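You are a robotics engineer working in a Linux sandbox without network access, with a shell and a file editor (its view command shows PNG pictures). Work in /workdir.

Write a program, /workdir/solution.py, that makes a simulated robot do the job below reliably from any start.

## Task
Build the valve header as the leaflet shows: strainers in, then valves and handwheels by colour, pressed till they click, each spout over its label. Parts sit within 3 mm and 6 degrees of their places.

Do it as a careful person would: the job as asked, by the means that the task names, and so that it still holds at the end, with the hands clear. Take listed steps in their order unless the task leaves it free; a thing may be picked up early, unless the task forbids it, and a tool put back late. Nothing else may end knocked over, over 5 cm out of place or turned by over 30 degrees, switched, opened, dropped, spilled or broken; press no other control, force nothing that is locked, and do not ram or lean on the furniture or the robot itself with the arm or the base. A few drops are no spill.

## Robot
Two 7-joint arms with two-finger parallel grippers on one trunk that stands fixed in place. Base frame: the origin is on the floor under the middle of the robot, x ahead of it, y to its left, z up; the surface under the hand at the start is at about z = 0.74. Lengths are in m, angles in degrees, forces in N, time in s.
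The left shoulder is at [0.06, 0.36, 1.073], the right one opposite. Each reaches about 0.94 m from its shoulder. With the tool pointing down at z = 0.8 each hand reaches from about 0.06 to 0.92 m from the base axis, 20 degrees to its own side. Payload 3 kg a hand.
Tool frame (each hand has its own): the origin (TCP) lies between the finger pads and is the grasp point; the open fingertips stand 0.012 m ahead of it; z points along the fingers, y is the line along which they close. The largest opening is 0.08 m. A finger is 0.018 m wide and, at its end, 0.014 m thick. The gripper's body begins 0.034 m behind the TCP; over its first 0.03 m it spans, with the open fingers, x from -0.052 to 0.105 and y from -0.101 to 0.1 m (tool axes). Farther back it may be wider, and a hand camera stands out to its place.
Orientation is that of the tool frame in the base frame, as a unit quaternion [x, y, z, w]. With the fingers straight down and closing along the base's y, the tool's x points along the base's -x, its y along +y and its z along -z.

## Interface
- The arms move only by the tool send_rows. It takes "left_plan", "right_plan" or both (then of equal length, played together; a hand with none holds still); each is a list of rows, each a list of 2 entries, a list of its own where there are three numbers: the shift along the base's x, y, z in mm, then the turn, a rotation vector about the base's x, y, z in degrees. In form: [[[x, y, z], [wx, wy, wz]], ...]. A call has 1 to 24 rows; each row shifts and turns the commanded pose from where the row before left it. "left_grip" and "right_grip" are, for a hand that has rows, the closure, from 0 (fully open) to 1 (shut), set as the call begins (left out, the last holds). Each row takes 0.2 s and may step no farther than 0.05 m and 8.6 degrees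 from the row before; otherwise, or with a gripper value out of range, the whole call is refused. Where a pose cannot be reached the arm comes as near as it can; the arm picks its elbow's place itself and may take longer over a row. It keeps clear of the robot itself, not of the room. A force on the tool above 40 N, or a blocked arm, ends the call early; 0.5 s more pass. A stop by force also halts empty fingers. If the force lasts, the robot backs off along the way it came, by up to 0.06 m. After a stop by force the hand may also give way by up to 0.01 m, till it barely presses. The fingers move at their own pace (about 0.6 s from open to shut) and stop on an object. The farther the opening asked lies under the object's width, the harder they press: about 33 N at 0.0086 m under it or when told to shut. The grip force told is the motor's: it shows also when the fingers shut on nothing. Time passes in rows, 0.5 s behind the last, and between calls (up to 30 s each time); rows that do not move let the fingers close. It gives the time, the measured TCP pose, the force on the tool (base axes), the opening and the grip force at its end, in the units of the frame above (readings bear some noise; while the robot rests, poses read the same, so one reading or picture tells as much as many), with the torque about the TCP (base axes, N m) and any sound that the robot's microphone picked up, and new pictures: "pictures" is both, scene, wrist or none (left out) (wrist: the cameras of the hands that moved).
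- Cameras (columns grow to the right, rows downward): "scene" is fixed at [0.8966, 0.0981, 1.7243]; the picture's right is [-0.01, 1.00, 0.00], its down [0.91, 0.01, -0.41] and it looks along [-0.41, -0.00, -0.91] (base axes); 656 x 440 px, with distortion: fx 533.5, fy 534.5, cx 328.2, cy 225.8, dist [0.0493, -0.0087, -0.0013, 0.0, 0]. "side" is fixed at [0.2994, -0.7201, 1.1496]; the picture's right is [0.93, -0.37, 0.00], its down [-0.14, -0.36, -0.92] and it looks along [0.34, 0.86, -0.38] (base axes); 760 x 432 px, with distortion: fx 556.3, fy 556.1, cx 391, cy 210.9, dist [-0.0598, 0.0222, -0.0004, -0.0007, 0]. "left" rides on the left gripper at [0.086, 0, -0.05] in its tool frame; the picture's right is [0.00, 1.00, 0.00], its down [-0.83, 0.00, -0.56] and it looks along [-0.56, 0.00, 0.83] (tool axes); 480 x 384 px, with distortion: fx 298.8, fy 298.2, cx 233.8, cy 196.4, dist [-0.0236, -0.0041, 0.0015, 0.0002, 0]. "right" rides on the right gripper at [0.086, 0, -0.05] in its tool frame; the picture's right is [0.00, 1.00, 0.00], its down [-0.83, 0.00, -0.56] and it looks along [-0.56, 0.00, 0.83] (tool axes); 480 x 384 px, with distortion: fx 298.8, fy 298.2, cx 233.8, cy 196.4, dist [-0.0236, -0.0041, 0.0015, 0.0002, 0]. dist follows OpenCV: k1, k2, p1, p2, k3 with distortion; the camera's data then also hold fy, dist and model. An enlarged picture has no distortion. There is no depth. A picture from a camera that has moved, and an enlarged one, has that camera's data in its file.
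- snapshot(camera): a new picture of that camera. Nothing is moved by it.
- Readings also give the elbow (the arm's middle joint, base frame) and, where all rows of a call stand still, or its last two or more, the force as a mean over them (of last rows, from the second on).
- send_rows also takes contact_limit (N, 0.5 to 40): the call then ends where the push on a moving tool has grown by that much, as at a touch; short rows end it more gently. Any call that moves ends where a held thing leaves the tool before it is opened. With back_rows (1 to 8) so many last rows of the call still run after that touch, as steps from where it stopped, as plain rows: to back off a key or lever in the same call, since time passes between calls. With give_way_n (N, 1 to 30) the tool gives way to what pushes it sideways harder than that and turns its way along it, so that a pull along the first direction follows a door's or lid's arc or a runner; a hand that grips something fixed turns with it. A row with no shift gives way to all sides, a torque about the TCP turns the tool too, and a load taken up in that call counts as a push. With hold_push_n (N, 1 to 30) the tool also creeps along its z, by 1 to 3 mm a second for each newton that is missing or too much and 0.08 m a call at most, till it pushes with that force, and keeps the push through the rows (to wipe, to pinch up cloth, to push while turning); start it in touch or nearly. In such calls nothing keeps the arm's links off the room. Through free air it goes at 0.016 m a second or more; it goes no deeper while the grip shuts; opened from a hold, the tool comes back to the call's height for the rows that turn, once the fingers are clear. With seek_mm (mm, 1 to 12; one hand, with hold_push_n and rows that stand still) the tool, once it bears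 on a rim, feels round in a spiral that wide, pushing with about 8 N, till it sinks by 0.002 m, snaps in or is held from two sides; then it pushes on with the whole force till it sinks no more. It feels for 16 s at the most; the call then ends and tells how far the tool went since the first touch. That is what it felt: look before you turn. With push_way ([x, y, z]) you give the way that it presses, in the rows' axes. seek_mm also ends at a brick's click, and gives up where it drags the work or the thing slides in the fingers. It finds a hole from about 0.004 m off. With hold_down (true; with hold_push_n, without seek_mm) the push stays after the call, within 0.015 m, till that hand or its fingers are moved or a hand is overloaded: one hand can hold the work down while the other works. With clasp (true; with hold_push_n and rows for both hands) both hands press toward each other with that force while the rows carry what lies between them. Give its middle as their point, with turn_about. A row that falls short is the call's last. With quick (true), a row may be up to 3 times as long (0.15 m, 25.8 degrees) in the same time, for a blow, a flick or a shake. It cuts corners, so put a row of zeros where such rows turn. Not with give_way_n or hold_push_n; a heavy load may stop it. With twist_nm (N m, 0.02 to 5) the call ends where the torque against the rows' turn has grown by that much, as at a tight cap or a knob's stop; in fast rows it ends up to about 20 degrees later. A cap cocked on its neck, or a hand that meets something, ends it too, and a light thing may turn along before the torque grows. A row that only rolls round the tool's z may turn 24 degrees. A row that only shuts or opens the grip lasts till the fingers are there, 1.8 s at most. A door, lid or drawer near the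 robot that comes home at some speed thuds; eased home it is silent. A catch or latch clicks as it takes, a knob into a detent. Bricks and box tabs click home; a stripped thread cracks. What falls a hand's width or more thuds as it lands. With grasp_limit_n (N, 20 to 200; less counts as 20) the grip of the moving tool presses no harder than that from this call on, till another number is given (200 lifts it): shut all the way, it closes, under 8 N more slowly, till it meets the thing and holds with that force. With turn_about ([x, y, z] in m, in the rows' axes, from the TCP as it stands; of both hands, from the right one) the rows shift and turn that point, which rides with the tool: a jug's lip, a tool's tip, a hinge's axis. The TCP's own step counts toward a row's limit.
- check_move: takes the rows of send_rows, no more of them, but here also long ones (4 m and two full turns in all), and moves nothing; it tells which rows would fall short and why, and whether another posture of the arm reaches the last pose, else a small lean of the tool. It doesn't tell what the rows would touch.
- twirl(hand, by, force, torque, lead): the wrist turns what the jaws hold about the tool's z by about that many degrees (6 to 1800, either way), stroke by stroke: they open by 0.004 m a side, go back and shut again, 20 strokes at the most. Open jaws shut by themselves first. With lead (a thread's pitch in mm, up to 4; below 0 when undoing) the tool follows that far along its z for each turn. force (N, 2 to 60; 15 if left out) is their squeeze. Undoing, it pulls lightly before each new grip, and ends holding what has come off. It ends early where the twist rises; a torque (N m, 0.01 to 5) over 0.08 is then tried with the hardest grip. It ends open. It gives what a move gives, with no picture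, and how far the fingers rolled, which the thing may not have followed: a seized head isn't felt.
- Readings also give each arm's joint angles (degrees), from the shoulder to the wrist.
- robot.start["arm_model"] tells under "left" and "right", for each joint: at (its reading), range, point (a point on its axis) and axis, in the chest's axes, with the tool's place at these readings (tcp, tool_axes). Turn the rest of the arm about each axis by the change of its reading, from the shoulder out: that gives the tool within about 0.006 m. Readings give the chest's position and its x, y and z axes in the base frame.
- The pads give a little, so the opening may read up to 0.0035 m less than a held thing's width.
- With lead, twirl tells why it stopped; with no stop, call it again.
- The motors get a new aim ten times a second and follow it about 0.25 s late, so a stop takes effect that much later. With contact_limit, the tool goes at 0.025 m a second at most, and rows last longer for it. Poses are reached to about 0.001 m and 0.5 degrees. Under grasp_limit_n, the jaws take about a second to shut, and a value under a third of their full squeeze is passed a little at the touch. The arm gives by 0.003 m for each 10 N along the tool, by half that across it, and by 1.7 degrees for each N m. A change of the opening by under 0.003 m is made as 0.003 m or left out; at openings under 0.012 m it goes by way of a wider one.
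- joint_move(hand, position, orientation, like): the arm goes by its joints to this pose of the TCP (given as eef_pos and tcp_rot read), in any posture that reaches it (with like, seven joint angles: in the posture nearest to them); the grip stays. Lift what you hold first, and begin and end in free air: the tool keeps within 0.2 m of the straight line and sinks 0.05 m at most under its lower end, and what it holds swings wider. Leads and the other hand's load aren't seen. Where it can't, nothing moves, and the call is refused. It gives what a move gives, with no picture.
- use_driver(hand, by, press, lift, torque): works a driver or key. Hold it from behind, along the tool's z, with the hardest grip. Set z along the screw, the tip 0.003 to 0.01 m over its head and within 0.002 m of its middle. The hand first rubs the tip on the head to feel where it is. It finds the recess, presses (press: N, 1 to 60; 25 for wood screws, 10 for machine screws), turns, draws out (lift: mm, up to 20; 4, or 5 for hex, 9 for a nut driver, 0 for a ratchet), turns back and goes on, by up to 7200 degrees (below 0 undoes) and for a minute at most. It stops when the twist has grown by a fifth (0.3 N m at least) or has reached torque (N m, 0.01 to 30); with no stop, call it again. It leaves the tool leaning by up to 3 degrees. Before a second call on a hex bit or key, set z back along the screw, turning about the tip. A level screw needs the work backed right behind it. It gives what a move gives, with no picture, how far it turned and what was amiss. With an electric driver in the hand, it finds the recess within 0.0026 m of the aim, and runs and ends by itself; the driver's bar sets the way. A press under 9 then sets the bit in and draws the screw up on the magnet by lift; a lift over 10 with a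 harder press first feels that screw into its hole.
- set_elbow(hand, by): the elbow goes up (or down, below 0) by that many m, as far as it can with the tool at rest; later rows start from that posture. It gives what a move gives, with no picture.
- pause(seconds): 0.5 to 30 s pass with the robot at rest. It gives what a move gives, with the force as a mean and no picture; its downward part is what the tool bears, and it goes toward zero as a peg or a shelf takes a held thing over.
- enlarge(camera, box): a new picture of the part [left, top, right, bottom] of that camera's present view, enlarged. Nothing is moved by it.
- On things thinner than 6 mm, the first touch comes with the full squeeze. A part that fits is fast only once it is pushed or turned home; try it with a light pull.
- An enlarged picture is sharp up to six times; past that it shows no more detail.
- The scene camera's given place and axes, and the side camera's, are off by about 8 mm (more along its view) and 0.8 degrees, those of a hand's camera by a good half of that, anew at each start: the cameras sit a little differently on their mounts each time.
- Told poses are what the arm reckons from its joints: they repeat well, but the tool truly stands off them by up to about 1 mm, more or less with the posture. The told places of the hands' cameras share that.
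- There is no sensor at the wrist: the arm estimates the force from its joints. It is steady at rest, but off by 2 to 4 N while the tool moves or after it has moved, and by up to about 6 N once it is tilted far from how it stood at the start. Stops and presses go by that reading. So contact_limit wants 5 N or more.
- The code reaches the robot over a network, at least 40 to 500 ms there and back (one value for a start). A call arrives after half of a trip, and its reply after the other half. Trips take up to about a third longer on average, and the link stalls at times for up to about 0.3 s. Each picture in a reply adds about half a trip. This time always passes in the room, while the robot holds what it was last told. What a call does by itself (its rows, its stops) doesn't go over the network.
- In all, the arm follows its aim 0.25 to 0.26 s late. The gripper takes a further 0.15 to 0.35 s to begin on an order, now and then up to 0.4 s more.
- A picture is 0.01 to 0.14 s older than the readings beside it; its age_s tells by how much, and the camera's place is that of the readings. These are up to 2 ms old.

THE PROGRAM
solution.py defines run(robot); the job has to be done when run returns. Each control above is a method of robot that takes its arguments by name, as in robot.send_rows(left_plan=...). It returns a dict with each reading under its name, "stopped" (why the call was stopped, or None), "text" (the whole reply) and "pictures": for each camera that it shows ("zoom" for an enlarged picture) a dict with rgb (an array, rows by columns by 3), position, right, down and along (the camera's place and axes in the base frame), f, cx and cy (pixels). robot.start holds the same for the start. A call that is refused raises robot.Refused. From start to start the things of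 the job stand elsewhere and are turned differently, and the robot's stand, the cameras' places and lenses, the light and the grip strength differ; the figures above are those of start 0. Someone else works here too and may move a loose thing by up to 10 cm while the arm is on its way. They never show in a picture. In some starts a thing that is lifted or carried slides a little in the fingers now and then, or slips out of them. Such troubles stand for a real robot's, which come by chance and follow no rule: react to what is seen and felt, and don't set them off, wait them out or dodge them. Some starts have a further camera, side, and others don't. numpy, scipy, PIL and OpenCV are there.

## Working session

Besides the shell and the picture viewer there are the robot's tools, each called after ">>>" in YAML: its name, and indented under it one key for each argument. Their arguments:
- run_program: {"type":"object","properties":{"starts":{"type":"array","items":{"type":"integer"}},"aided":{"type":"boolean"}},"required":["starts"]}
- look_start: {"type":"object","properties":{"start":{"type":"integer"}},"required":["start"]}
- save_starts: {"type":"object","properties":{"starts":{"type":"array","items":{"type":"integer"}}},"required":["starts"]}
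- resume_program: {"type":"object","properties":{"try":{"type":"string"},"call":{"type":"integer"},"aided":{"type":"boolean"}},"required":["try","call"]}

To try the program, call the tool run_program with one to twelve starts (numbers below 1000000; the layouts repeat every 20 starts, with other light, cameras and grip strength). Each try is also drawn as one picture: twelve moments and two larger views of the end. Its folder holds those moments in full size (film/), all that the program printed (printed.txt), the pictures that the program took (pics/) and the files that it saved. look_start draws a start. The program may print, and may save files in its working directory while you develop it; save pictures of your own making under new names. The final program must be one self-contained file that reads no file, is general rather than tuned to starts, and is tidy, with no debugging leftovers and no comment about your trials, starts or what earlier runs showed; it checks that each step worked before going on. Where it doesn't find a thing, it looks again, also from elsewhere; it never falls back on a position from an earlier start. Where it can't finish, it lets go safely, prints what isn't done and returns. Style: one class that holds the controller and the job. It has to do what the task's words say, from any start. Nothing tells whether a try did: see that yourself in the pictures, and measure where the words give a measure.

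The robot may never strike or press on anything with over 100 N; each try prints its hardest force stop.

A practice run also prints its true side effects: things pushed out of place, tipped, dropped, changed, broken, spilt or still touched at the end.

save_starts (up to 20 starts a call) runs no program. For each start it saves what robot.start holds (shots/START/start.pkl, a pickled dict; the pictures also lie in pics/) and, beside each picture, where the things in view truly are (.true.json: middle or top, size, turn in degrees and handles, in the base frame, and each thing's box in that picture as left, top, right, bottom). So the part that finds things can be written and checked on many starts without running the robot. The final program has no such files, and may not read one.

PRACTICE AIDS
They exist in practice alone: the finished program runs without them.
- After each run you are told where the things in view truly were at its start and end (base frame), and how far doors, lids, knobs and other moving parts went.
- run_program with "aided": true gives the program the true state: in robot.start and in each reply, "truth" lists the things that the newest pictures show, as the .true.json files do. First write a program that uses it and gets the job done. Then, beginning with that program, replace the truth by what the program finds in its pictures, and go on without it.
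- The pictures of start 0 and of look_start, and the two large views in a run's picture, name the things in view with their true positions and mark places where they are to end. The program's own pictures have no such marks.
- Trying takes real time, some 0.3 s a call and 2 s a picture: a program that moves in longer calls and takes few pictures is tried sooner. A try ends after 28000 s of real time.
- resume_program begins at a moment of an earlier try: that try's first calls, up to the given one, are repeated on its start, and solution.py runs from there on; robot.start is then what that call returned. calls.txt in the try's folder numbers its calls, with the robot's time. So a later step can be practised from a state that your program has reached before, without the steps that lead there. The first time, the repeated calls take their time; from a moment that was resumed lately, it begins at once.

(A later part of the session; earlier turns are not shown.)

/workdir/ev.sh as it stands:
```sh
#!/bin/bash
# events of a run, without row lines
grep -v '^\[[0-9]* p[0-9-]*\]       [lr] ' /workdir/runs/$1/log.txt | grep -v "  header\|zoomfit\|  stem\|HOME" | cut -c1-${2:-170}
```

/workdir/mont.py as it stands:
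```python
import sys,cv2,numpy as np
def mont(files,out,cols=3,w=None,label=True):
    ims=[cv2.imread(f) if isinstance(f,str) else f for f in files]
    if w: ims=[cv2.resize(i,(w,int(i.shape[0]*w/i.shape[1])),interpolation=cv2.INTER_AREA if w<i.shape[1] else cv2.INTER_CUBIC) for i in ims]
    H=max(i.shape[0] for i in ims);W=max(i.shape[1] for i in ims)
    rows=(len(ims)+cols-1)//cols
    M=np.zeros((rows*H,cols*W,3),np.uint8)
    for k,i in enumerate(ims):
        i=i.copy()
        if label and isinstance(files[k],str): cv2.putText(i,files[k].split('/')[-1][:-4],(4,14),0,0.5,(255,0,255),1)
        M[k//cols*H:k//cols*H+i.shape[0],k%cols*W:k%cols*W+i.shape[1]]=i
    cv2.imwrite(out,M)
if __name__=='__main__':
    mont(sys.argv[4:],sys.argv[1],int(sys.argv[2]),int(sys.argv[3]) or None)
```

>>> run_program:
  starts: [0,6,13,16,19]
  aided: true

```text
start 0: the program ran to its end; ended at 828 s after 557 calls; force stops 0; side effects: none; picture: runs/025_start0/film.png
truly, at the start (base frame, m): copper header middle [0.608, 0.078, 0.778], turned -93.0 degrees; mesh strainer middle [0.681, -0.156, 0.764], turned -90.0 degrees; mesh strainer middle [0.681, -0.202, 0.764], turned -90.0 degrees; mesh strainer middle [0.681, -0.248, 0.764], turned -90.0 degrees; mesh strainer middle [0.681, -0.294, 0.764], turned -90.0 degrees; red push-fit valve middle [0.662, 0.335, 0.781], turned -90.0 degrees; red handwheel middle [0.623, -0.18, 0.753], turned -90.0 degrees; blue push-fit valve middle [0.572, 0.435, 0.781], turned -90.0 degrees; blue handwheel middle [0.557, -0.27, 0.753], turned -90.0 degrees; yellow push-fit valve middle [0.662, 0.435, 0.781], turned -90.0 degrees; yellow handwheel middle [0.623, -0.27, 0.753], turned -90.0 degrees; green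 push-fit valve middle [0.572, 0.335, 0.781], turned -90.0 degrees; green handwheel middle [0.557, -0.18, 0.753], turned -90.0 degrees; handwheel tray middle [0.615, -0.225, 0.747], turned -90.0 degrees; valve tray middle [0.615, 0.385, 0.747], turned -90.0 degrees; header leaflet middle [0.839, 0.095, 0.873], turned -91.0 degrees
truly, at the end (base frame, m): copper header middle [0.608, 0.078, 0.778], turned -93.0 degrees; mesh strainer middle [0.622, -0.043, 0.809], turned -93.0 degrees; mesh strainer middle [0.627, 0.038, 0.809], turned -93.0 degrees; mesh strainer middle [0.631, 0.117, 0.809], turned -93.0 degrees; mesh strainer middle [0.634, 0.197, 0.809], turned -104.0 degrees; red push-fit valve middle [0.626, 0.197, 0.825], turned -93.0 degrees; red handwheel middle [0.635, 0.197, 0.858], turned -94.0 degrees; blue push-fit valve middle [0.622, 0.117, 0.825], turned -93.0 degrees; blue handwheel middle [0.63, 0.116, 0.858], turned -91.0 degrees; yellow push-fit valve middle [0.618, 0.037, 0.825], turned -93.0 degrees; yellow handwheel middle [0.626, 0.037, 0.858], turned -93.0 degrees; green push-fit valve middle [0.614, -0.042, 0.825], turned -93.0 degrees; green handwheel middle [0.622, -0.043, 0.858], turned -93.0 degrees; valve tray middle [0.615, 0.385, 0.747], turned -90.0 degrees
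valve 2: the valve slipped out of the left hand
The header is built.
calls 557 time 828 cpu 21

start 6: the program ran to its end; ended at 1234 s after 845 calls; force stops 0; side effects: none; picture: runs/025_start6/film.png
truly, at the start (base frame, m): copper header middle [0.614, 0.137, 0.778], turned -92.0 degrees; mesh strainer middle [0.681, -0.106, 0.764], turned -90.0 degrees; mesh strainer middle [0.681, -0.152, 0.764], turned -90.0 degrees; mesh strainer middle [0.681, -0.198, 0.764], turned -90.0 degrees; mesh strainer middle [0.681, -0.244, 0.764], turned -90.0 degrees; red push-fit valve middle [0.662, 0.385, 0.781], turned -90.0 degrees; red handwheel middle [0.623, -0.13, 0.753], turned -90.0 degrees; blue push-fit valve middle [0.572, 0.485, 0.781], turned -90.0 degrees; blue handwheel middle [0.557, -0.22, 0.753], turned -90.0 degrees; yellow push-fit valve middle [0.662, 0.485, 0.781], turned -90.0 degrees; yellow handwheel middle [0.623, -0.22, 0.753], turned -90.0 degrees; green push-fit valve middle [0.572, 0.385, 0.781], turned -90.0 degrees; green handwheel middle [0.557, -0.13, 0.753], turned -90.0 degrees; valve tray middle [0.615, 0.435, 0.747], turned -90.0 degrees; header leaflet middle [0.843, 0.162, 0.873], turned -91.0 degrees; handwheel tray middle [0.615, -0.175, 0.747], turned -90.0 degrees
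truly, at the end (base frame, m): copper header middle [0.614, 0.137, 0.778], turned -92.0 degrees; mesh strainer middle [0.63, 0.016, 0.809], turned -92.0 degrees; mesh strainer middle [0.633, 0.096, 0.809], turned -103.0 degrees; mesh strainer middle [0.635, 0.176, 0.809], turned -86.0 degrees; mesh strainer middle [0.638, 0.256, 0.809], turned -90.0 degrees; red push-fit valve middle [0.63, 0.256, 0.825], turned -92.0 degrees; red handwheel middle [0.638, 0.256, 0.858], turned -90.0 degrees; blue push-fit valve middle [0.627, 0.176, 0.825], turned -92.0 degrees; blue handwheel middle [0.635, 0.176, 0.858], turned -91.0 degrees; yellow push-fit valve middle [0.625, 0.096, 0.825], turned -92.0 degrees; yellow handwheel middle [0.633, 0.096, 0.858], turned -91.0 degrees; green push-fit valve middle [0.622, 0.016, 0.825], turned -92.0 degrees; green handwheel middle [0.63, 0.016, 0.858], turned -91.0 degrees; valve tray middle [0.615, 0.435, 0.747], turned -90.0 degrees
valve 1: the valve slipped out of the left hand
valve 1: the fingers did not close on the valve
valve 1: the valve slipped out of the left hand
valve 1: the valve slipped out of the right hand
valve 1: the valve slipped out of the left hand
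valve 2: the valve slipped out of the left hand
valve 4: the valve slipped out of the left hand
wheel 3: the wheel slipped out of the right hand
The header is built.
calls 845 time 1234 cpu 61

start 13: the program ran to its end; ended at 1225 s after 771 calls; force stops 0; side effects: none; picture: runs/025_start13/film.png
truly, at the start (base frame, m): copper header middle [0.705, -0.01, 0.778], turned -92.0 degrees; mesh strainer middle [0.781, -0.256, 0.764], turned -90.0 degrees; mesh strainer middle [0.781, -0.302, 0.764], turned -90.0 degrees; mesh strainer middle [0.781, -0.348, 0.764], turned -90.0 degrees; mesh strainer middle [0.781, -0.394, 0.764], turned -90.0 degrees; red push-fit valve middle [0.762, 0.235, 0.781], turned -90.0 degrees; red handwheel middle [0.723, -0.28, 0.753], turned -90.0 degrees; blue push-fit valve middle [0.672, 0.335, 0.781], turned -90.0 degrees; blue handwheel middle [0.657, -0.37, 0.753], turned -90.0 degrees; yellow push-fit valve middle [0.762, 0.335, 0.781], turned -90.0 degrees; yellow handwheel middle [0.723, -0.37, 0.753], turned -90.0 degrees; green push-fit valve middle [0.672, 0.235, 0.781], turned -90.0 degrees; green handwheel middle [0.657, -0.28, 0.753], turned -90.0 degrees; valve tray middle [0.715, 0.285, 0.747], turned -90.0 degrees; handwheel tray middle [0.715, -0.325, 0.747], turned -90.0 degrees; header leaflet middle [0.942, -0.02, 0.873], turned -90.0 degrees
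truly, at the end (base frame, m): copper header middle [0.705, -0.01, 0.778], turned -92.0 degrees; mesh strainer middle [0.721, -0.131, 0.809], turned -92.0 degrees; mesh strainer middle [0.724, -0.051, 0.809], turned -92.0 degrees; mesh strainer middle [0.729, 0.109, 0.809], turned 166.0 degrees; mesh strainer middle [0.727, 0.028, 0.809], turned -115.0 degrees; red push-fit valve middle [0.721, 0.11, 0.825], turned -91.0 degrees; red handwheel middle [0.729, 0.111, 0.858], turned -45.0 degrees; blue push-fit valve middle [0.719, 0.029, 0.825], turned -92.0 degrees; blue handwheel middle [0.727, 0.029, 0.858], turned -92.0 degrees; yellow push-fit valve middle [0.716, -0.051, 0.825], turned -92.0 degrees; yellow handwheel middle [0.724, -0.051, 0.858], turned -91.0 degrees; green push-fit valve middle [0.713, -0.131, 0.825], turned -92.0 degrees; green handwheel middle [0.721, -0.131, 0.858], turned -92.0 degrees
strainer 3: the strainer slipped out of the right hand
valve 1: the valve slipped out of the right hand
valve 3: the valve slipped out of the left hand
valve 4: the valve slipped out of the left hand
valve 4: the valve slipped out of the left hand
wheel 4: the wheel slipped out of the right hand
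The header is built.
calls 771 time 1225 cpu 56

start 16: the program ran to its end; ended at 1131 s after 681 calls; force stops 0; side effects: none; picture: runs/025_start16/film.png
truly, at the start (base frame, m): copper header middle [0.67, 0.076, 0.778], turned -93.0 degrees; mesh strainer middle [0.731, -0.156, 0.764], turned -90.0 degrees; mesh strainer middle [0.731, -0.202, 0.764], turned -90.0 degrees; mesh strainer middle [0.731, -0.248, 0.764], turned -90.0 degrees; mesh strainer middle [0.731, -0.294, 0.764], turned -90.0 degrees; red push-fit valve middle [0.712, 0.335, 0.781], turned -90.0 degrees; red handwheel middle [0.673, -0.18, 0.753], turned -90.0 degrees; blue push-fit valve middle [0.622, 0.435, 0.781], turned -90.0 degrees; blue handwheel middle [0.607, -0.27, 0.753], turned -90.0 degrees; yellow push-fit valve middle [0.712, 0.435, 0.781], turned -90.0 degrees; yellow handwheel middle [0.673, -0.27, 0.753], turned -90.0 degrees; green push-fit valve middle [0.622, 0.335, 0.781], turned -90.0 degrees; green handwheel middle [0.607, -0.18, 0.753], turned -90.0 degrees; handwheel tray middle [0.665, -0.225, 0.747], turned -90.0 degrees; valve tray middle [0.665, 0.385, 0.747], turned -90.0 degrees; header leaflet middle [0.887, 0.088, 0.873], turned -90.0 degrees
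truly, at the end (base frame, m): copper header middle [0.67, 0.076, 0.778], turned -93.0 degrees; mesh strainer middle [0.685, -0.044, 0.809], turned -92.0 degrees; mesh strainer middle [0.688, 0.035, 0.809], turned -92.0 degrees; mesh strainer middle [0.691, 0.115, 0.809], turned -91.0 degrees; mesh strainer middle [0.695, 0.195, 0.809], turned -92.0 degrees; red push-fit valve middle [0.687, 0.195, 0.825], turned -93.0 degrees; red handwheel middle [0.695, 0.194, 0.858], turned -93.0 degrees; blue push-fit valve middle [0.683, 0.115, 0.825], turned -93.0 degrees; blue handwheel middle [0.691, 0.115, 0.858], turned -92.0 degrees; yellow push-fit valve middle [0.68, 0.035, 0.825], turned -93.0 degrees; yellow handwheel middle [0.688, 0.035, 0.858], turned -92.0 degrees; green push-fit valve middle [0.676, -0.044, 0.825], turned -92.0 degrees; green handwheel middle [0.684, -0.045, 0.858], turned -90.0 degrees; valve tray middle [0.657, 0.393, 0.747], turned -91.0 degrees
valve 2: the valve slipped out of the left hand
valve 4: the valve slipped out of the left hand
The header is built.
calls 681 time 1131 cpu 34

start 19: the program ran to its end; ended at 1362 s after 814 calls; force stops 0; side effects: none; picture: runs/025_start19/film.png
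truly, at the start (base frame, m): copper header middle [0.675, 0.035, 0.778], turned -83.0 degrees; mesh strainer middle [0.732, -0.216, 0.764], turned -98.0 degrees; mesh strainer middle [0.725, -0.262, 0.764], turned -98.0 degrees; mesh strainer middle [0.719, -0.307, 0.764], turned -98.0 degrees; mesh strainer middle [0.712, -0.353, 0.764], turned -98.0 degrees; red push-fit valve middle [0.712, 0.285, 0.781], turned -90.0 degrees; red handwheel middle [0.671, -0.231, 0.753], turned -98.0 degrees; blue push-fit valve middle [0.622, 0.385, 0.781], turned -90.0 degrees; blue handwheel middle [0.593, -0.311, 0.753], turned -98.0 degrees; yellow push-fit valve middle [0.712, 0.385, 0.781], turned -90.0 degrees; yellow handwheel middle [0.658, -0.32, 0.753], turned -98.0 degrees; green push-fit valve middle [0.622, 0.285, 0.781], turned -90.0 degrees; green handwheel middle [0.606, -0.222, 0.753], turned -98.0 degrees; handwheel tray middle [0.657, -0.275, 0.747], turned -98.0 degrees; valve tray middle [0.665, 0.335, 0.747], turned -90.0 degrees
truly, at the end (base frame, m): copper header middle [0.675, 0.035, 0.778], turned -83.0 degrees; mesh strainer middle [0.71, -0.082, 0.809], turned -92.0 degrees; mesh strainer middle [0.7, -0.002, 0.809], turned -114.0 degrees; mesh strainer middle [0.691, 0.076, 0.809], turned -121.0 degrees; mesh strainer middle [0.682, 0.156, 0.809], turned -97.0 degrees; red push-fit valve middle [0.673, 0.155, 0.825], turned -83.0 degrees; red handwheel middle [0.681, 0.156, 0.858], turned -83.0 degrees; blue push-fit valve middle [0.683, 0.076, 0.825], turned -83.0 degrees; blue handwheel middle [0.691, 0.077, 0.858], turned -95.0 degrees; yellow push-fit valve middle [0.692, -0.004, 0.825], turned -83.0 degrees; yellow handwheel middle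 [0.7, -0.003, 0.858], turned -84.0 degrees; green push-fit valve middle [0.701, -0.084, 0.825], turned -83.0 degrees; green handwheel middle [0.709, -0.083, 0.858], turned -87.0 degrees; valve tray middle [0.665, 0.337, 0.747], turned -90.0 degrees
valve 1: the valve slipped out of the right hand
valve 1: the valve slipped out of the right hand
valve 2: the valve slipped out of the left hand
valve 4: the valve slipped out of the left hand
valve 4: the valve slipped out of the left hand
The header is built.
calls 814 time 1362 cpu 48
```

```bash
cd /workdir && for s in 6 13 19; do echo == $s; grep -n "DROP\|left the tool\|PRINT\|LIES" runs/025_start$s/log.txt | grep -v "mesh strainer.*tilt 0" | cut -c1-170; done; ./ev.sh 025_start19 190 | awk '/install wheel 0/{f=1} f' | grep "HELD\|install\|MOUNTED"
```

```text
== 6
283:[215 p69] DROP valve green 605.1 200.6 901.6 r -0.1 0.1 -1.0
284:[217 p70]    LIES green push-fit valve 580 202 766 tilt 90 yaw -4.0
287:[219 p70] PRINT valve 1: the valve slipped out of the left hand
320:[241 p82] PRINT valve 1: the fingers did not close on the valve
423:[309 p109]       l 24 475.4 57.0 898.2 yaw -141.8 pitch -0.2 F 0.0 -1.4 -0.9 w 0.0 thud stopped in row 12 (left hand): the held thing left the tool;
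425:[310 p109] PRINT valve 1: the valve slipped out of the left hand
465:[336 p122]       r 5 418.0 67.7 839.6 yaw 144.9 pitch 54.0 F 2.4 1.1 -0.1 w 0.0  stopped in row 5 (right hand): the held thing left the tool;
467:[337 p122] PRINT valve 1: the valve slipped out of the right hand
522:[370 p143]       l 18 572.1 61.5 821.0 yaw -148.2 pitch 28.3 F 1.2 -2.3 -1.4 w 8.6  stopped in row 8 (left hand): the held thing left the tool; 
524:[371 p143] PRINT valve 1: the valve slipped out of the left hand
686:[490 p182] DROP valve yellow 631.9 95.9 874.4 r -0.2 0.0 -2.2
687:[492 p183]    LIES yellow push-fit valve 627 96 838 tilt 5 yaw -92.0
690:[494 p183] PRINT valve 2: the valve slipped out of the left hand
830:[605 p213] DROP valve red 670.1 384.9 852.5 r 0.0 0.0 0.0
831:[607 p214]    LIES red push-fit valve 663 385 781 tilt 0 yaw -90.0
834:[609 p214] PRINT valve 4: the valve slipped out of the left hand
1059:[769 p266]       r 12 418.6 248.4 801.4 yaw -1.6 pitch -0.1 F 0.7 0.5 0.4 w 28.1  stopped in row 6 (right hand): the held thing left the tool;
1061:[770 p266] PRINT wheel 3: the wheel slipped out of the right hand
1161:[845 p290] PRINT The header is built.
1162:[845 p290] PRINT calls 845 time 1234 cpu 61
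== 13
128:[94 p33]       r 24 568.1 -79.2 882.8 yaw 1.0 pitch -0.2 F -0.1 -1.8 1.0 w 0.0 thud stopped in row 17 (right hand): the held thing left the tool
130:[95 p33] PRINT strainer 3: the strainer slipped out of the right hand
414:[281 p108]       r 23 545.1 125.1 896.6 yaw 1.3 pitch -0.2 F -2.0 1.6 -0.7 w 0.0 thud stopped in row 8 (right hand): the held thing left the tool;
416:[282 p108] PRINT valve 1: the valve slipped out of the right hand
627:[447 p151] DROP valve blue 679.5 334.8 894.2 r 0.0 -0.1 -0.1
628:[449 p152]    LIES mesh strainer 729 109 809 tilt 180 yaw 166.0
629:[449 p152]    LIES blue push-fit valve 672 334 781 tilt 0 yaw -90.0
632:[451 p152] PRINT valve 3: the valve slipped out of the left hand
713:[513 p166] DROP valve red 768.7 236.1 863.0 r -0.1 0.1 -50.2
714:[515 p167]    LIES mesh strainer 729 109 809 tilt 180 yaw 166.0
715:[515 p167]    LIES red push-fit valve 763 235 781 tilt 0 yaw -98.0
718:[517 p167] PRINT valve 4: the valve slipped out of the left hand
747:[534 p176]       l 20 770.2 233.9 840.0 yaw -8.1 pitch 0.1 F 2.0 0.7 1.4 w 26.0  stopped in row 8 (left hand): the held thing left the tool; 
749:[535 p176] PRINT valve 4: the valve slipped out of the left hand
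996:[723 p221]       r 24 612.4 -45.6 907.8 yaw 0.5 pitch 0.0 F -0.5 0.2 0.1 w 7.6 thud stopped in row 16 (right hand): the held thing left the tool
998:[724 p221] PRINT wheel 4: the wheel slipped out of the right hand
1062:[771 p237] PRINT The header is built.
1063:[771 p237] PRINT calls 771 time 1225 cpu 56
== 19
272:[210 p68]       r 17 601.9 -36.3 901.8 yaw 2.6 pitch 0.1 F 0.7 2.2 -0.4 w 22.7 thud stopped in row 10 (right hand): the held thing left the tool
274:[211 p68] PRINT valve 1: the valve slipped out of the right hand
340:[255 p85]       r 24 643.7 -54.3 904.5 yaw 46.8 pitch 0.2 F 0.9 0.2 -0.2 w 0.0 thud stopped in row 22 (right hand): the held thing left the tool
342:[256 p85] PRINT valve 1: the valve slipped out of the right hand
500:[373 p122] DROP valve yellow 699.5 -2.6 888.2 r 0.2 -0.1 6.4
501:[375 p123]    LIES yellow push-fit valve 693 -3 835 tilt 3 yaw -82.0
504:[377 p123] PRINT valve 2: the valve slipped out of the left hand
608:[459 p148] DROP valve blue 689.6 76.9 864.8 r -0.1 -0.1 6.7
609:[461 p149]    LIES blue push-fit valve 683 76 840 tilt 1 yaw -83.0
648:[493 p153] DROP valve red 720.1 283.0 894.4 r 0.2 0.0 0.1
649:[495 p154]    LIES red push-fit valve 683 316 760 tilt 90 yaw -140.0
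652:[497 p154] PRINT valve 4: the valve slipped out of the left hand
722:[548 p170]       l 21 479.3 19.7 928.2 yaw -60.0 pitch 0.0 F 0.1 -0.7 0.6 w 0.0 thud stopped in row 19 (left hand): the held thing left the tool;
724:[549 p170] PRINT valve 4: the valve slipped out of the left hand
1060:[814 p233] PRINT The header is built.
1061:[814 p233] PRINT calls 814 time 1362 cpu 48
[626 p194] install wheel 0 0
[640 p198]   HELD wheel 0.68 was 0.1 -0.0 -14.9 r -0.0 -0.1 0.3 now -0.1 -0.2 -14.9 r -0.2 0.8 0.3
[643 p200]   HELD wheel 0.69 was -0.1 -0.2 -14.9 r -0.2 0.8 -7.4 now 0.4 -0.0 -15.5 r -0.1 1.2 -7.4
[663 p202]   MOUNTED wheel 0 0.42 0.2 -1.1 109.2 r -1.5 -0.9 -0.0 ERR -0.6 1.6 0.1 yaw 3 tilt 1 green 
[663 p202] install wheel 1 0
[676 p207]   HELD wheel 0.67 was -0.2 0.0 -14.4 r 0.0 0.0 0.2 now 0.3 -0.0 -14.8 r 0.5 1.4 0.2
[679 p209]   HELD wheel 0.68 was 0.3 -0.0 -14.8 r 0.4 1.4 -12.3 now 0.3 0.0 -14.7 r 0.3 1.2 -12.3
[698 p211]   MOUNTED wheel 1 0.81 0.6 -0.2 108.9 r -0.0 0.3 0.0 ERR -0.7 1.0 -0.3 yaw 6 tilt 0 yellow
[698 p211] install wheel 2 0
[710 p215]   HELD wheel 0.70 was -0.1 -0.0 -14.3 r 0.0 0.0 0.1 now 0.4 -0.1 -14.8 r 0.0 1.4 0.1
[713 p217]   HELD wheel 0.71 was 0.4 -0.1 -14.8 r -0.1 1.4 -7.4 now 0.3 0.1 -14.8 r -0.0 1.3 -7.4
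[742 p219]   MOUNTED wheel 2 0.10 -0.3 -0.2 109.3 r -0.9 -0.4 -0.0 ERR -0.1 1.7 -5.8 yaw 0 tilt 18 blue h
[758 p221]   MOUNTED wheel 2 0.83 0.7 -0.4 108.9 r 0.3 0.4 0.0 ERR -1.0 0.2 -0.4 yaw -5 tilt 0 blue h
[758 p221] install wheel 3 0
[770 p225]   HELD wheel 0.62 was -0.3 -0.0 -13.9 r -0.0 -0.1 0.1 now 0.3 -0.0 -13.8 r -0.0 0.9 0.1
[790 p229]   HELD wheel 0.73 was -0.7 -0.0 -15.1 r 0.0 -0.2 -0.1 now -0.7 -0.1 -14.7 r 0.0 -0.3 -0.1
[793 p231]   HELD wheel 0.70 was -0.7 -0.1 -14.7 r 0.0 -0.3 -1.2 now -0.7 -0.0 -14.6 r -0.1 -0.3 -1.2
[813 p233]   MOUNTED wheel 3 0.77 0.1 0.0 109.2 r -0.1 -0.0 -0.0 ERR 0.0 -0.1 0.4 yaw 7 tilt 0 red ha
```

```bash
cd /workdir && awk '/install wheel 0/{f=1} f' runs/025_start19/log.txt | grep "^\[6[45][0-9] \|^\[66[0-3] \|^\[7[1-5][0-9] " | cut -c1-150; python3 rp.py 25_19 "[199,200,202,216,217,219]" 3 400
```

```text
[640 p198]   HELD wheel 0.68 was 0.1 -0.0 -14.9 r -0.0 -0.1 0.3 now -0.1 -0.2 -14.9 r -0.2 0.8 0.3
[640 p198]   header True 693.9 37.8 740.2 r 0.0 0.0 6.6 ERR -0.9 0.4 0.2 yaw 7 tilt 0 copper
[640 p198]   stem valve 0 0.70 0.3 -0.1 48.3 r 0.1 0.2 0.1 ERR -0.7 0.6 -0.6 yaw 7 tilt 0 green 
[641 p198]       r 6 708.6 -81.1 880.0 yaw 14.1 pitch -0.5 F 1.4 -0.5 0.3 w 37.8  
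[643 p200]   HELD wheel 0.69 was -0.1 -0.2 -14.9 r -0.2 0.8 -7.4 now 0.4 -0.0 -15.5 r -0.1 1.2 -7.4
[643 p200]   header True 694.2 37.6 739.8 r 0.0 -0.0 6.6 ERR -0.7 0.2 -0.2 yaw 7 tilt 0 copper
[643 p200]   stem valve 0 0.77 0.1 0.0 48.4 r 0.2 0.3 0.1 ERR -0.7 0.5 -0.9 yaw 7 tilt 0 green 
[643 p200]   HOME 707.8 -81.9 863.6 r 0.4 -0.8 14.9
[644 p200]       r 3 707.9 -81.5 877.1 yaw 15.1 pitch -1.0 F 0.8 0.3 0.0 w 37.8  
[645 p200]       r 3 707.8 -81.6 874.2 yaw 15.1 pitch -1.0 F 1.2 -0.6 -0.2 w 37.8  
[646 p200]       r 3 708.0 -81.6 870.7 yaw 15.1 pitch -0.9 F 1.6 -0.3 -0.1 w 37.8  
[647 p200]       r 3 708.2 -81.4 868.2 yaw 15.1 pitch -0.9 F 0.2 0.3 0.8 w 37.8  
[648 p200]       r 3 708.0 -82.3 864.9 yaw 15.1 pitch -0.9 F 4.6 1.6 -0.1 w 37.8  
[649 p200]       r 3 708.3 -82.2 864.7 yaw 15.1 pitch -0.9 F 1.5 -0.5 5.3 w 37.8  
[650 p200]       r 3 708.2 -82.3 864.5 yaw 14.9 pitch -1.0 F 2.2 0.8 12.5 w 37.8  
[651 p200]       r 2 708.4 -82.1 864.4 yaw 14.9 pitch -1.1 F 2.5 -0.2 13.6 w 37.8  
[652 p200]       r 2 708.1 -82.0 864.3 yaw 14.9 pitch -1.2 F 2.1 0.9 17.1 w 37.8  
[653 p200]       r 2 708.2 -81.8 864.2 yaw 14.9 pitch -1.3 F 2.7 0.0 18.0 w 37.8  
[654 p200]       r 2 708.7 -82.0 863.5 yaw 14.9 pitch -0.9 F 4.1 -0.2 19.1 w 37.8 snap 
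[655 p200]       r 2 708.7 -82.1 863.5 yaw 14.9 pitch -0.9 F 3.0 -0.8 21.0 w 37.8  
[656 p200]       r 2 708.6 -81.8 862.8 yaw 15.1 pitch -0.9 F 1.8 -1.5 23.5 w 37.8  
[657 p200]       r 2 708.3 -81.8 861.4 yaw 14.9 pitch -1.2 F 4.2 -0.2 23.5 w 37.8  
[658 p200]       r 2 708.3 -81.9 861.0 yaw 14.9 pitch -1.2 F 3.8 -0.3 25.7 w 37.4  
[659 p200]       r 10 708.3 -81.9 861.0 yaw 15.1 pitch -1.0 F 1.5 0.3 4.7 w 37.4  
[660 p200]       r 1 708.1 -82.0 859.7 yaw 15.1 pitch -1.0 F 1.8 -0.6 1.4 w 49.3  
[661 p200]       r 7 707.9 -82.1 905.0 yaw 15.1 pitch -1.0 F 1.9 0.1 -2.1 w 49.3  
[662 p201]   header True 694.3 37.8 740.0 r 0.0 0.0 6.6 ERR -0.6 0.4 -0.0 yaw 7 tilt 0 copper
[663 p202]   MOUNTED wheel 0 0.42 0.2 -1.1 109.2 r -1.5 -0.9 -0.0 ERR -0.6 1.6 0.1 yaw 3 tilt 1 green 
[663 p202] install wheel 1 0
[663 p202] pick right wheel yellow 0.74 655.9 -315.2 754.7 r -0.0 -0.0 -0.0 yellow 0
[663 p202]   WAY right cost 1.6 room 4.8 yaw 0.0 pitch 0.0 hold 14.5 end False
[710 p215]   HELD wheel 0.70 was -0.1 -0.0 -14.3 r 0.0 0.0 0.1 now 0.4 -0.1 -14.8 r 0.0 1.4 0.1
[710 p215]   header True 693.9 37.6 739.6 r 0.1 -0.0 6.6 ERR -1.0 0.1 -0.4 yaw 7 tilt 0 copper
[710 p215]   stem valve 2 0.52 -0.7 -0.1 50.9 r 0.5 0.7 -0.8 ERR -2.2 0.2 1.6 yaw 7 tilt 2 blue p
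[711 p215]       r 6 688.5 77.1 882.6 yaw 13.4 pitch -0.7 F 2.5 0.7 -0.1 w 37.8  
[713 p217]   HELD wheel 0.71 was 0.4 -0.1 -14.8 r -0.1 1.4 -7.4 now 0.3 0.1 -14.8 r -0.0 1.3 -7.4
[713 p217]   header True 694.0 37.5 739.6 r 0.1 -0.0 6.6 ERR -0.9 0.1 -0.4 yaw 7 tilt 0 copper
[713 p217]   stem valve 2 0.46 -0.7 -0.2 50.7 r 0.2 0.5 -0.2 ERR -2.1 0.1 1.3 yaw 7 tilt 2 blue p
[713 p217]   HOME 688.7 76.7 865.1 r 0.3 -0.8 15.5
[714 p217]       r 3 688.7 76.7 879.5 yaw 15.5 pitch -0.7 F 1.7 -0.5 0.4 w 37.8  
[715 p217]       r 3 688.9 77.1 876.5 yaw 15.5 pitch -0.7 F 1.2 0.5 0.6 w 37.8  
[716 p217]       r 3 688.8 77.2 874.9 yaw 15.5 pitch -0.7 F 1.5 1.1 2.8 w 37.8  
[717 p217]       r 3 688.8 77.3 874.8 yaw 15.5 pitch -0.9 F -0.3 -0.1 8.1 w 37.8  
[718 p217]       r 3 688.8 77.2 874.8 yaw 15.5 pitch -1.1 F 0.5 1.7 12.2 w 37.8  
[719 p217]       r 2 688.8 77.1 874.8 yaw 15.5 pitch -1.3 F 2.2 2.4 14.3 w 37.8  
[720 p217]       r 2 688.1 77.1 873.6 yaw 15.5 pitch -1.3 F 0.2 1.0 14.1 w 37.8  
[721 p217]       r 2 688.3 75.7 867.4 yaw 15.4 pitch -0.8 F 3.2 -0.3 8.0 w 37.1  
[722 p217]       r 3 688.4 75.9 867.4 yaw 15.4 pitch -0.8 F 1.2 -1.8 12.5 w 37.1  
[723 p217]       r 2 688.4 76.0 867.3 yaw 15.4 pitch -0.8 F 0.7 -2.2 14.2 w 37.1  
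[724 p217]       r 2 688.2 76.2 867.3 yaw 15.4 pitch -1.0 F 2.1 -1.2 16.8 w 37.1  
[725 p217]       r 2 688.6 76.5 867.2 yaw 15.4 pitch -1.1 F 0.8 -0.9 19.8 w 37.1  
[726 p217]       r 2 688.4 76.4 867.2 yaw 15.4 pitch -1.2 F 2.3 0.1 20.8 w 37.1  
[727 p217]       r 2 688.3 76.4 867.1 yaw 15.4 pitch -1.3 F 1.2 -0.7 24.0 w 37.1  
[728 p217]       r 2 688.3 76.4 867.1 yaw 15.4 pitch -1.3 F 0.4 -1.3 25.7 w 37.1  
[729 p217]       r 2 688.2 76.5 867.0 yaw 15.4 pitch -1.2 F -0.8 -2.2 28.7 w 37.1  
[730 p217]       r 2 687.9 76.2 867.1 yaw 15.4 pitch -1.3 F 0.0 -0.4 29.6 w 37.1  
[731 p217]       r 2 688.0 76.2 867.0 yaw 15.5 pitch -0.9 F -0.6 0.7 33.4 w 37.1  
[732 p217]       r 2 688.0 76.2 866.9 yaw 15.4 pitch -0.7 F 0.1 1.0 32.8 w 37.1  
[733 p217]       r 2 688.0 76.1 866.8 yaw 15.5 pitch -0.8 F -0.6 0.6 34.4 w 37.1  
[734 p217]       r 2 688.1 76.1 866.7 yaw 15.5 pitch -0.8 F -0.9 0.4 34.8 w 37.1  
[735 p217]       r 2 688.2 76.2 866.6 yaw 15.4 pitch -0.8 F -0.5 0.6 34.3 w 37.1  
[736 p217]       r 2 688.1 76.2 866.4 yaw 15.4 pitch -0.8 F -0.3 0.7 34.1 w 37.1  
[737 p217]       r 2 688.1 76.2 866.3 yaw 15.4 pitch -0.8 F -0.1 0.8 33.9 w 37.1  
[738 p217]       r 15 688.1 76.2 866.2 yaw 15.5 pitch -0.7 F 3.0 1.1 2.0 w 37.1  
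[739 p217]       r 1 688.2 76.2 864.9 yaw 15.5 pitch -0.7 F 2.2 0.2 -0.1 w 49.0  
[740 p217]       r 7 688.0 76.2 910.1 yaw 15.5 pitch -0.8 F 1.7 -0.2 -1.9 w 49.0  
[741 p218]   header True 693.9 38.0 739.4 r 0.1 0.0 6.7 ERR -0.9 0.6 -0.6 yaw 7 tilt 0 copper
[742 p219]   MOUNTED wheel 2 0.10 -0.3 -0.2 109.3 r -0.9 -0.4 -0.0 ERR -0.1 1.7 -5.8 yaw 0 tilt 18 blue h
[743 p219]       r 4 689.4 78.0 886.2 yaw 6.9 pitch -0.1 F 1.5 0.0 0.9 w 0.0  
[744 p219]       r 3 689.3 77.8 883.8 yaw 6.9 pitch -0.1 F 2.0 -0.4 0.7 w 0.0  
[745 p219]       r 3 689.6 78.0 880.3 yaw 6.4 pitch -0.1 F 1.4 0.0 1.9 w 0.0  
[746 p219]       r 3 689.3 78.1 878.8 yaw 6.4 pitch -0.1 F 2.4 -0.2 3.0 w 0.0  
[747 p219]       r 3 689.4 78.0 878.7 yaw 6.4 pitch -0.1 F 0.3 -0.3 8.3 w 0.0  
[748 p219]       r 3 689.4 77.8 878.6 yaw 7.0 pitch -0.0 F 1.2 -0.1 11.7 w 0.0  
[749 p219]       r 3 689.5 77.8 878.5 yaw 7.0 pitch -0.0 F -0.9 -1.3 16.3 w 0.0  
[750 p219]       r 2 689.1 77.8 877.8 yaw 6.7 pitch -0.1 F 0.3 -0.7 18.3 w 0.0 snap 
[751 p219]       r 2 689.1 77.8 877.8 yaw 6.7 pitch -0.1 F 1.0 -0.7 19.4 w 0.0  
[752 p219]       r 2 689.1 77.9 877.8 yaw 6.7 pitch -0.1 F -1.1 -0.1 22.3 w 0.0  
[753 p219]       r 2 689.1 77.9 877.8 yaw 6.7 pitch -0.1 F -1.7 -0.5 24.1 w 0.0  
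[754 p219]       r 2 689.1 77.9 877.7 yaw 6.7 pitch -0.1 F -3.1 -1.5 27.1 w 0.0  
[755 p219]       r 11 689.1 77.9 877.8 yaw 6.7 pitch -0.0 F 1.5 0.2 4.1 w 0.0  
[756 p219]       r 3 689.6 78.0 888.2 yaw 6.7 pitch 0.1 F 1.7 -1.1 -1.6 w 49.3  
[757 p220]   header True 693.9 37.8 739.6 r 0.1 0.0 6.6 ERR -0.9 0.4 -0.4 yaw 7 tilt 0 copper
[758 p221]   MOUNTED wheel 2 0.83 0.7 -0.4 108.9 r 0.3 0.4 0.0 ERR -1.0 0.2 -0.4 yaw -5 tilt 0 blue h
[758 p221] install wheel 3 0
[758 p221] pick right wheel red 0.82 671.0 -230.3 744.1 r 0.0 0.0 0.0 red 0
[758 p221]   WAY right cost 1.6 room 4.8 yaw 0.0 pitch 0.0 hold 14.5 end False
[759 p221]       r 24 671.0 -230.3 854.1 yaw -0.1 pitch 0.1 F 1.8 -0.4 1.1 w 49.3  
```

View /workdir/tmp/a.jpg

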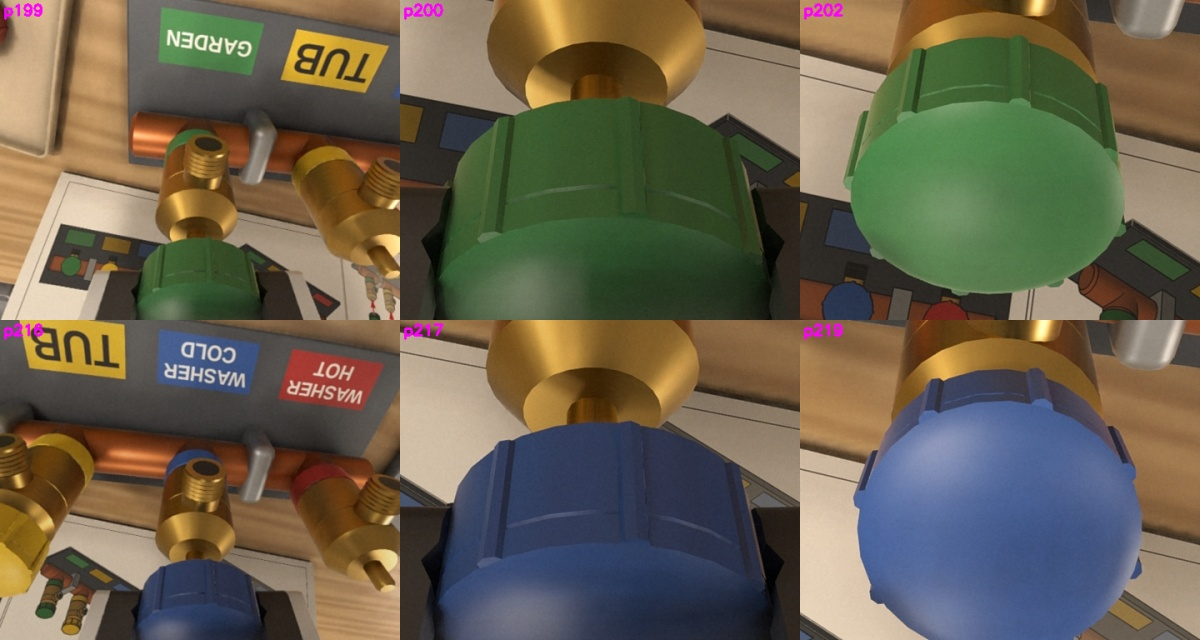

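```bash
cd /workdir && grep "^\[45[4-9] \|^\[4[67][0-9] \|^\[48[0-4] " runs/025_start19/log.txt | cut -c1-150; grep -h "MOUNTED\|  stem" runs/02[2-5]*/log.txt | awk '{k=$3" "$4; n[k]++; if($6<0.6) print}' | grep -v strainer | cut -c1-150
```

```text
[454 p148]   HELD valve 0.79 was -0.1 0.1 -44.3 r -0.1 -0.1 -0.2 now -0.2 0.0 -44.4 r 0.0 -0.1 -0.1
[454 p148]   header True 694.4 36.6 739.8 r -0.0 -0.0 6.6 ERR -0.5 -0.9 -0.2 yaw 7 tilt 0 copper
[454 p148]   HOME 690.1 76.3 833.2 r -0.0 0.1 6.7
[455 p148]       l 3 690.4 76.6 874.2 yaw 6.7 pitch 0.1 F 0.7 -1.2 -0.4 w 35.8  
[456 p148]       l 3 689.9 76.3 870.7 yaw 6.7 pitch -0.0 F -0.7 -0.1 -1.2 w 35.8  
[457 p148]       l 3 690.0 76.0 868.4 yaw 6.7 pitch -0.0 F 0.9 0.2 0.2 w 35.8  
[458 p148]       l 3 690.0 76.0 864.8 yaw 6.7 pitch 0.1 F -1.1 -1.0 -0.5 w 56.0  
[459 p148]       l 1 689.6 76.9 864.8 yaw 6.7 pitch -0.1 F 0.7 -0.9 0.8 w 34.9  
[459 p148] DROP valve blue 689.6 76.9 864.8 r -0.1 -0.1 6.7
[461 p149]    LIES blue push-fit valve 683 76 840 tilt 1 yaw -83.0
[462 p149]       l 1 689.6 76.9 864.8 yaw 6.7 pitch -0.1 F 0.8 -1.0 0.7 w 34.9  
[463 p149]       l 3 690.4 76.6 864.4 yaw 6.7 pitch 0.0 F -0.5 -1.8 5.1 w 34.9  
[464 p149]       l 3 690.1 76.7 861.8 yaw 6.7 pitch -0.2 F 1.2 0.1 4.6 w 34.9  
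[465 p149]       l 3 690.5 76.7 860.5 yaw 7.1 pitch 0.2 F 0.6 -0.2 9.2 w 34.9  
[466 p149]       l 3 691.1 76.4 859.1 yaw 6.8 pitch -0.0 F 0.5 1.2 10.1 w 34.9  
[467 p149]       l 3 691.8 76.6 858.1 yaw 6.8 pitch -0.1 F 2.1 1.9 15.0 w 34.9  
[468 p149]       l 2 691.3 76.7 857.7 yaw 6.8 pitch -0.2 F 2.4 1.0 16.9 w 34.9  
[469 p149]       l 2 691.1 76.6 857.6 yaw 6.8 pitch -0.3 F 3.6 0.9 19.3 w 34.9  
[470 p149]       l 2 690.4 76.0 855.1 yaw 6.8 pitch -0.2 F 4.3 -0.4 14.6 w 34.9  
[471 p149]       l 2 690.5 76.0 853.0 yaw 6.9 pitch -0.0 F 3.0 -0.2 14.1 w 34.9  
[472 p149]       l 2 690.5 76.0 852.4 yaw 6.8 pitch 0.1 F 1.9 -1.5 16.3 w 34.9  
[473 p149]       l 2 690.1 76.0 850.2 yaw 6.9 pitch 0.0 F 3.2 -0.4 13.8 w 34.9 snap 
[474 p149]       l 2 690.1 76.0 849.7 yaw 6.9 pitch 0.1 F 0.0 -0.1 18.1 w 34.9  
[475 p149]       l 2 690.3 76.0 849.2 yaw 6.9 pitch 0.3 F 1.3 -0.5 19.2 w 34.9  
[476 p149]       l 2 690.2 75.8 848.4 yaw 6.8 pitch 0.3 F 0.6 0.0 21.6 w 34.9  
[477 p149]       l 2 690.2 75.9 848.3 yaw 6.8 pitch 0.2 F 1.4 -1.3 23.5 w 34.9  
[478 p149]       l 10 690.1 76.0 848.2 yaw 6.8 pitch 0.3 F 1.0 -0.2 2.7 w 35.2  
[479 p149]       l 1 690.2 76.1 847.1 yaw 6.8 pitch 0.3 F 1.5 -0.1 0.4 w 56.0  
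[480 p149]       l 7 690.9 75.6 892.1 yaw 6.8 pitch 0.3 F 1.8 0.0 -0.5 w 56.0  
[481 p150]   header True 694.6 36.7 739.7 r -0.0 -0.0 6.6 ERR -0.3 -0.7 -0.3 yaw 7 tilt 0 copper
[482 p151]   MOUNTED valve 2 0.39 -0.7 0.1 50.5 r 0.3 0.2 -0.2 ERR -2.4 -0.5 1.2 yaw 7 tilt 2 blue p
[482 p151] install valve 3 0
[482 p151] pick left valve red 0.66 720.1 284.2 744.6 r -0.0 0.0 -0.1 red 0
[482 p151]   WAY left cost 1.3 room 7.6 yaw 0.0 pitch 0.0 hold 45.0 end False
[483 p151]       l 19 720.1 284.3 854.1 yaw 0.1 pitch -0.3 F 0.7 -0.1 0.7 w 56.0  
[484 p152]   confirm 0 valve red 0.70 720.2 283.2 780.3 tilt 0 head -0 -> same ERR -0.6 0.2 -0.4 yaw 0 tilt 0 red pu
[484 p152]   AGAIN valve red 0.70 720.2 283.2 780.3 tilt 0 head -0
[484 p152]   WAY left cost 1.4 room 7.6 yaw 0.0 pitch 0.0 hold 45.0 end False
[895 p412]   MOUNTED wheel 2 0.15 -0.2 -0.5 109.3 r -0.5 -0.5 -0.0 ERR 0.7 1.6 0.4 yaw -4 tilt 3 blue h
[414 p114]   MOUNTED valve 3 0.48 -0.1 -0.3 49.7 r -0.0 -0.1 -0.6 ERR -1.6 0.2 0.8 yaw -3 tilt 1 red pu
[520 p141]   MOUNTED wheel 2 0.58 -0.6 -1.0 109.8 r -1.1 0.3 -0.0 ERR -0.2 0.9 0.8 yaw -1 tilt 1 blue h
[770 p237]   MOUNTED wheel 3 0.47 0.1 1.2 109.4 r 1.4 -0.9 -0.0 ERR -0.5 -0.4 0.1 yaw 45 tilt 2 red ha
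[482 p151]   MOUNTED valve 2 0.39 -0.7 0.1 50.5 r 0.3 0.2 -0.2 ERR -2.4 -0.5 1.2 yaw 7 tilt 2 blue p
[663 p202]   MOUNTED wheel 0 0.42 0.2 -1.1 109.2 r -1.5 -0.9 -0.0 ERR -0.6 1.6 0.1 yaw 3 tilt 1 green 
[710 p215]   stem valve 2 0.52 -0.7 -0.1 50.9 r 0.5 0.7 -0.8 ERR -2.2 0.2 1.6 yaw 7 tilt 2 blue p
[713 p217]   stem valve 2 0.46 -0.7 -0.2 50.7 r 0.2 0.5 -0.2 ERR -2.1 0.1 1.3 yaw 7 tilt 2 blue p
[742 p219]   MOUNTED wheel 2 0.10 -0.3 -0.2 109.3 r -0.9 -0.4 -0.0 ERR -0.1 1.7 -5.8 yaw 0 tilt 18 blue h
```

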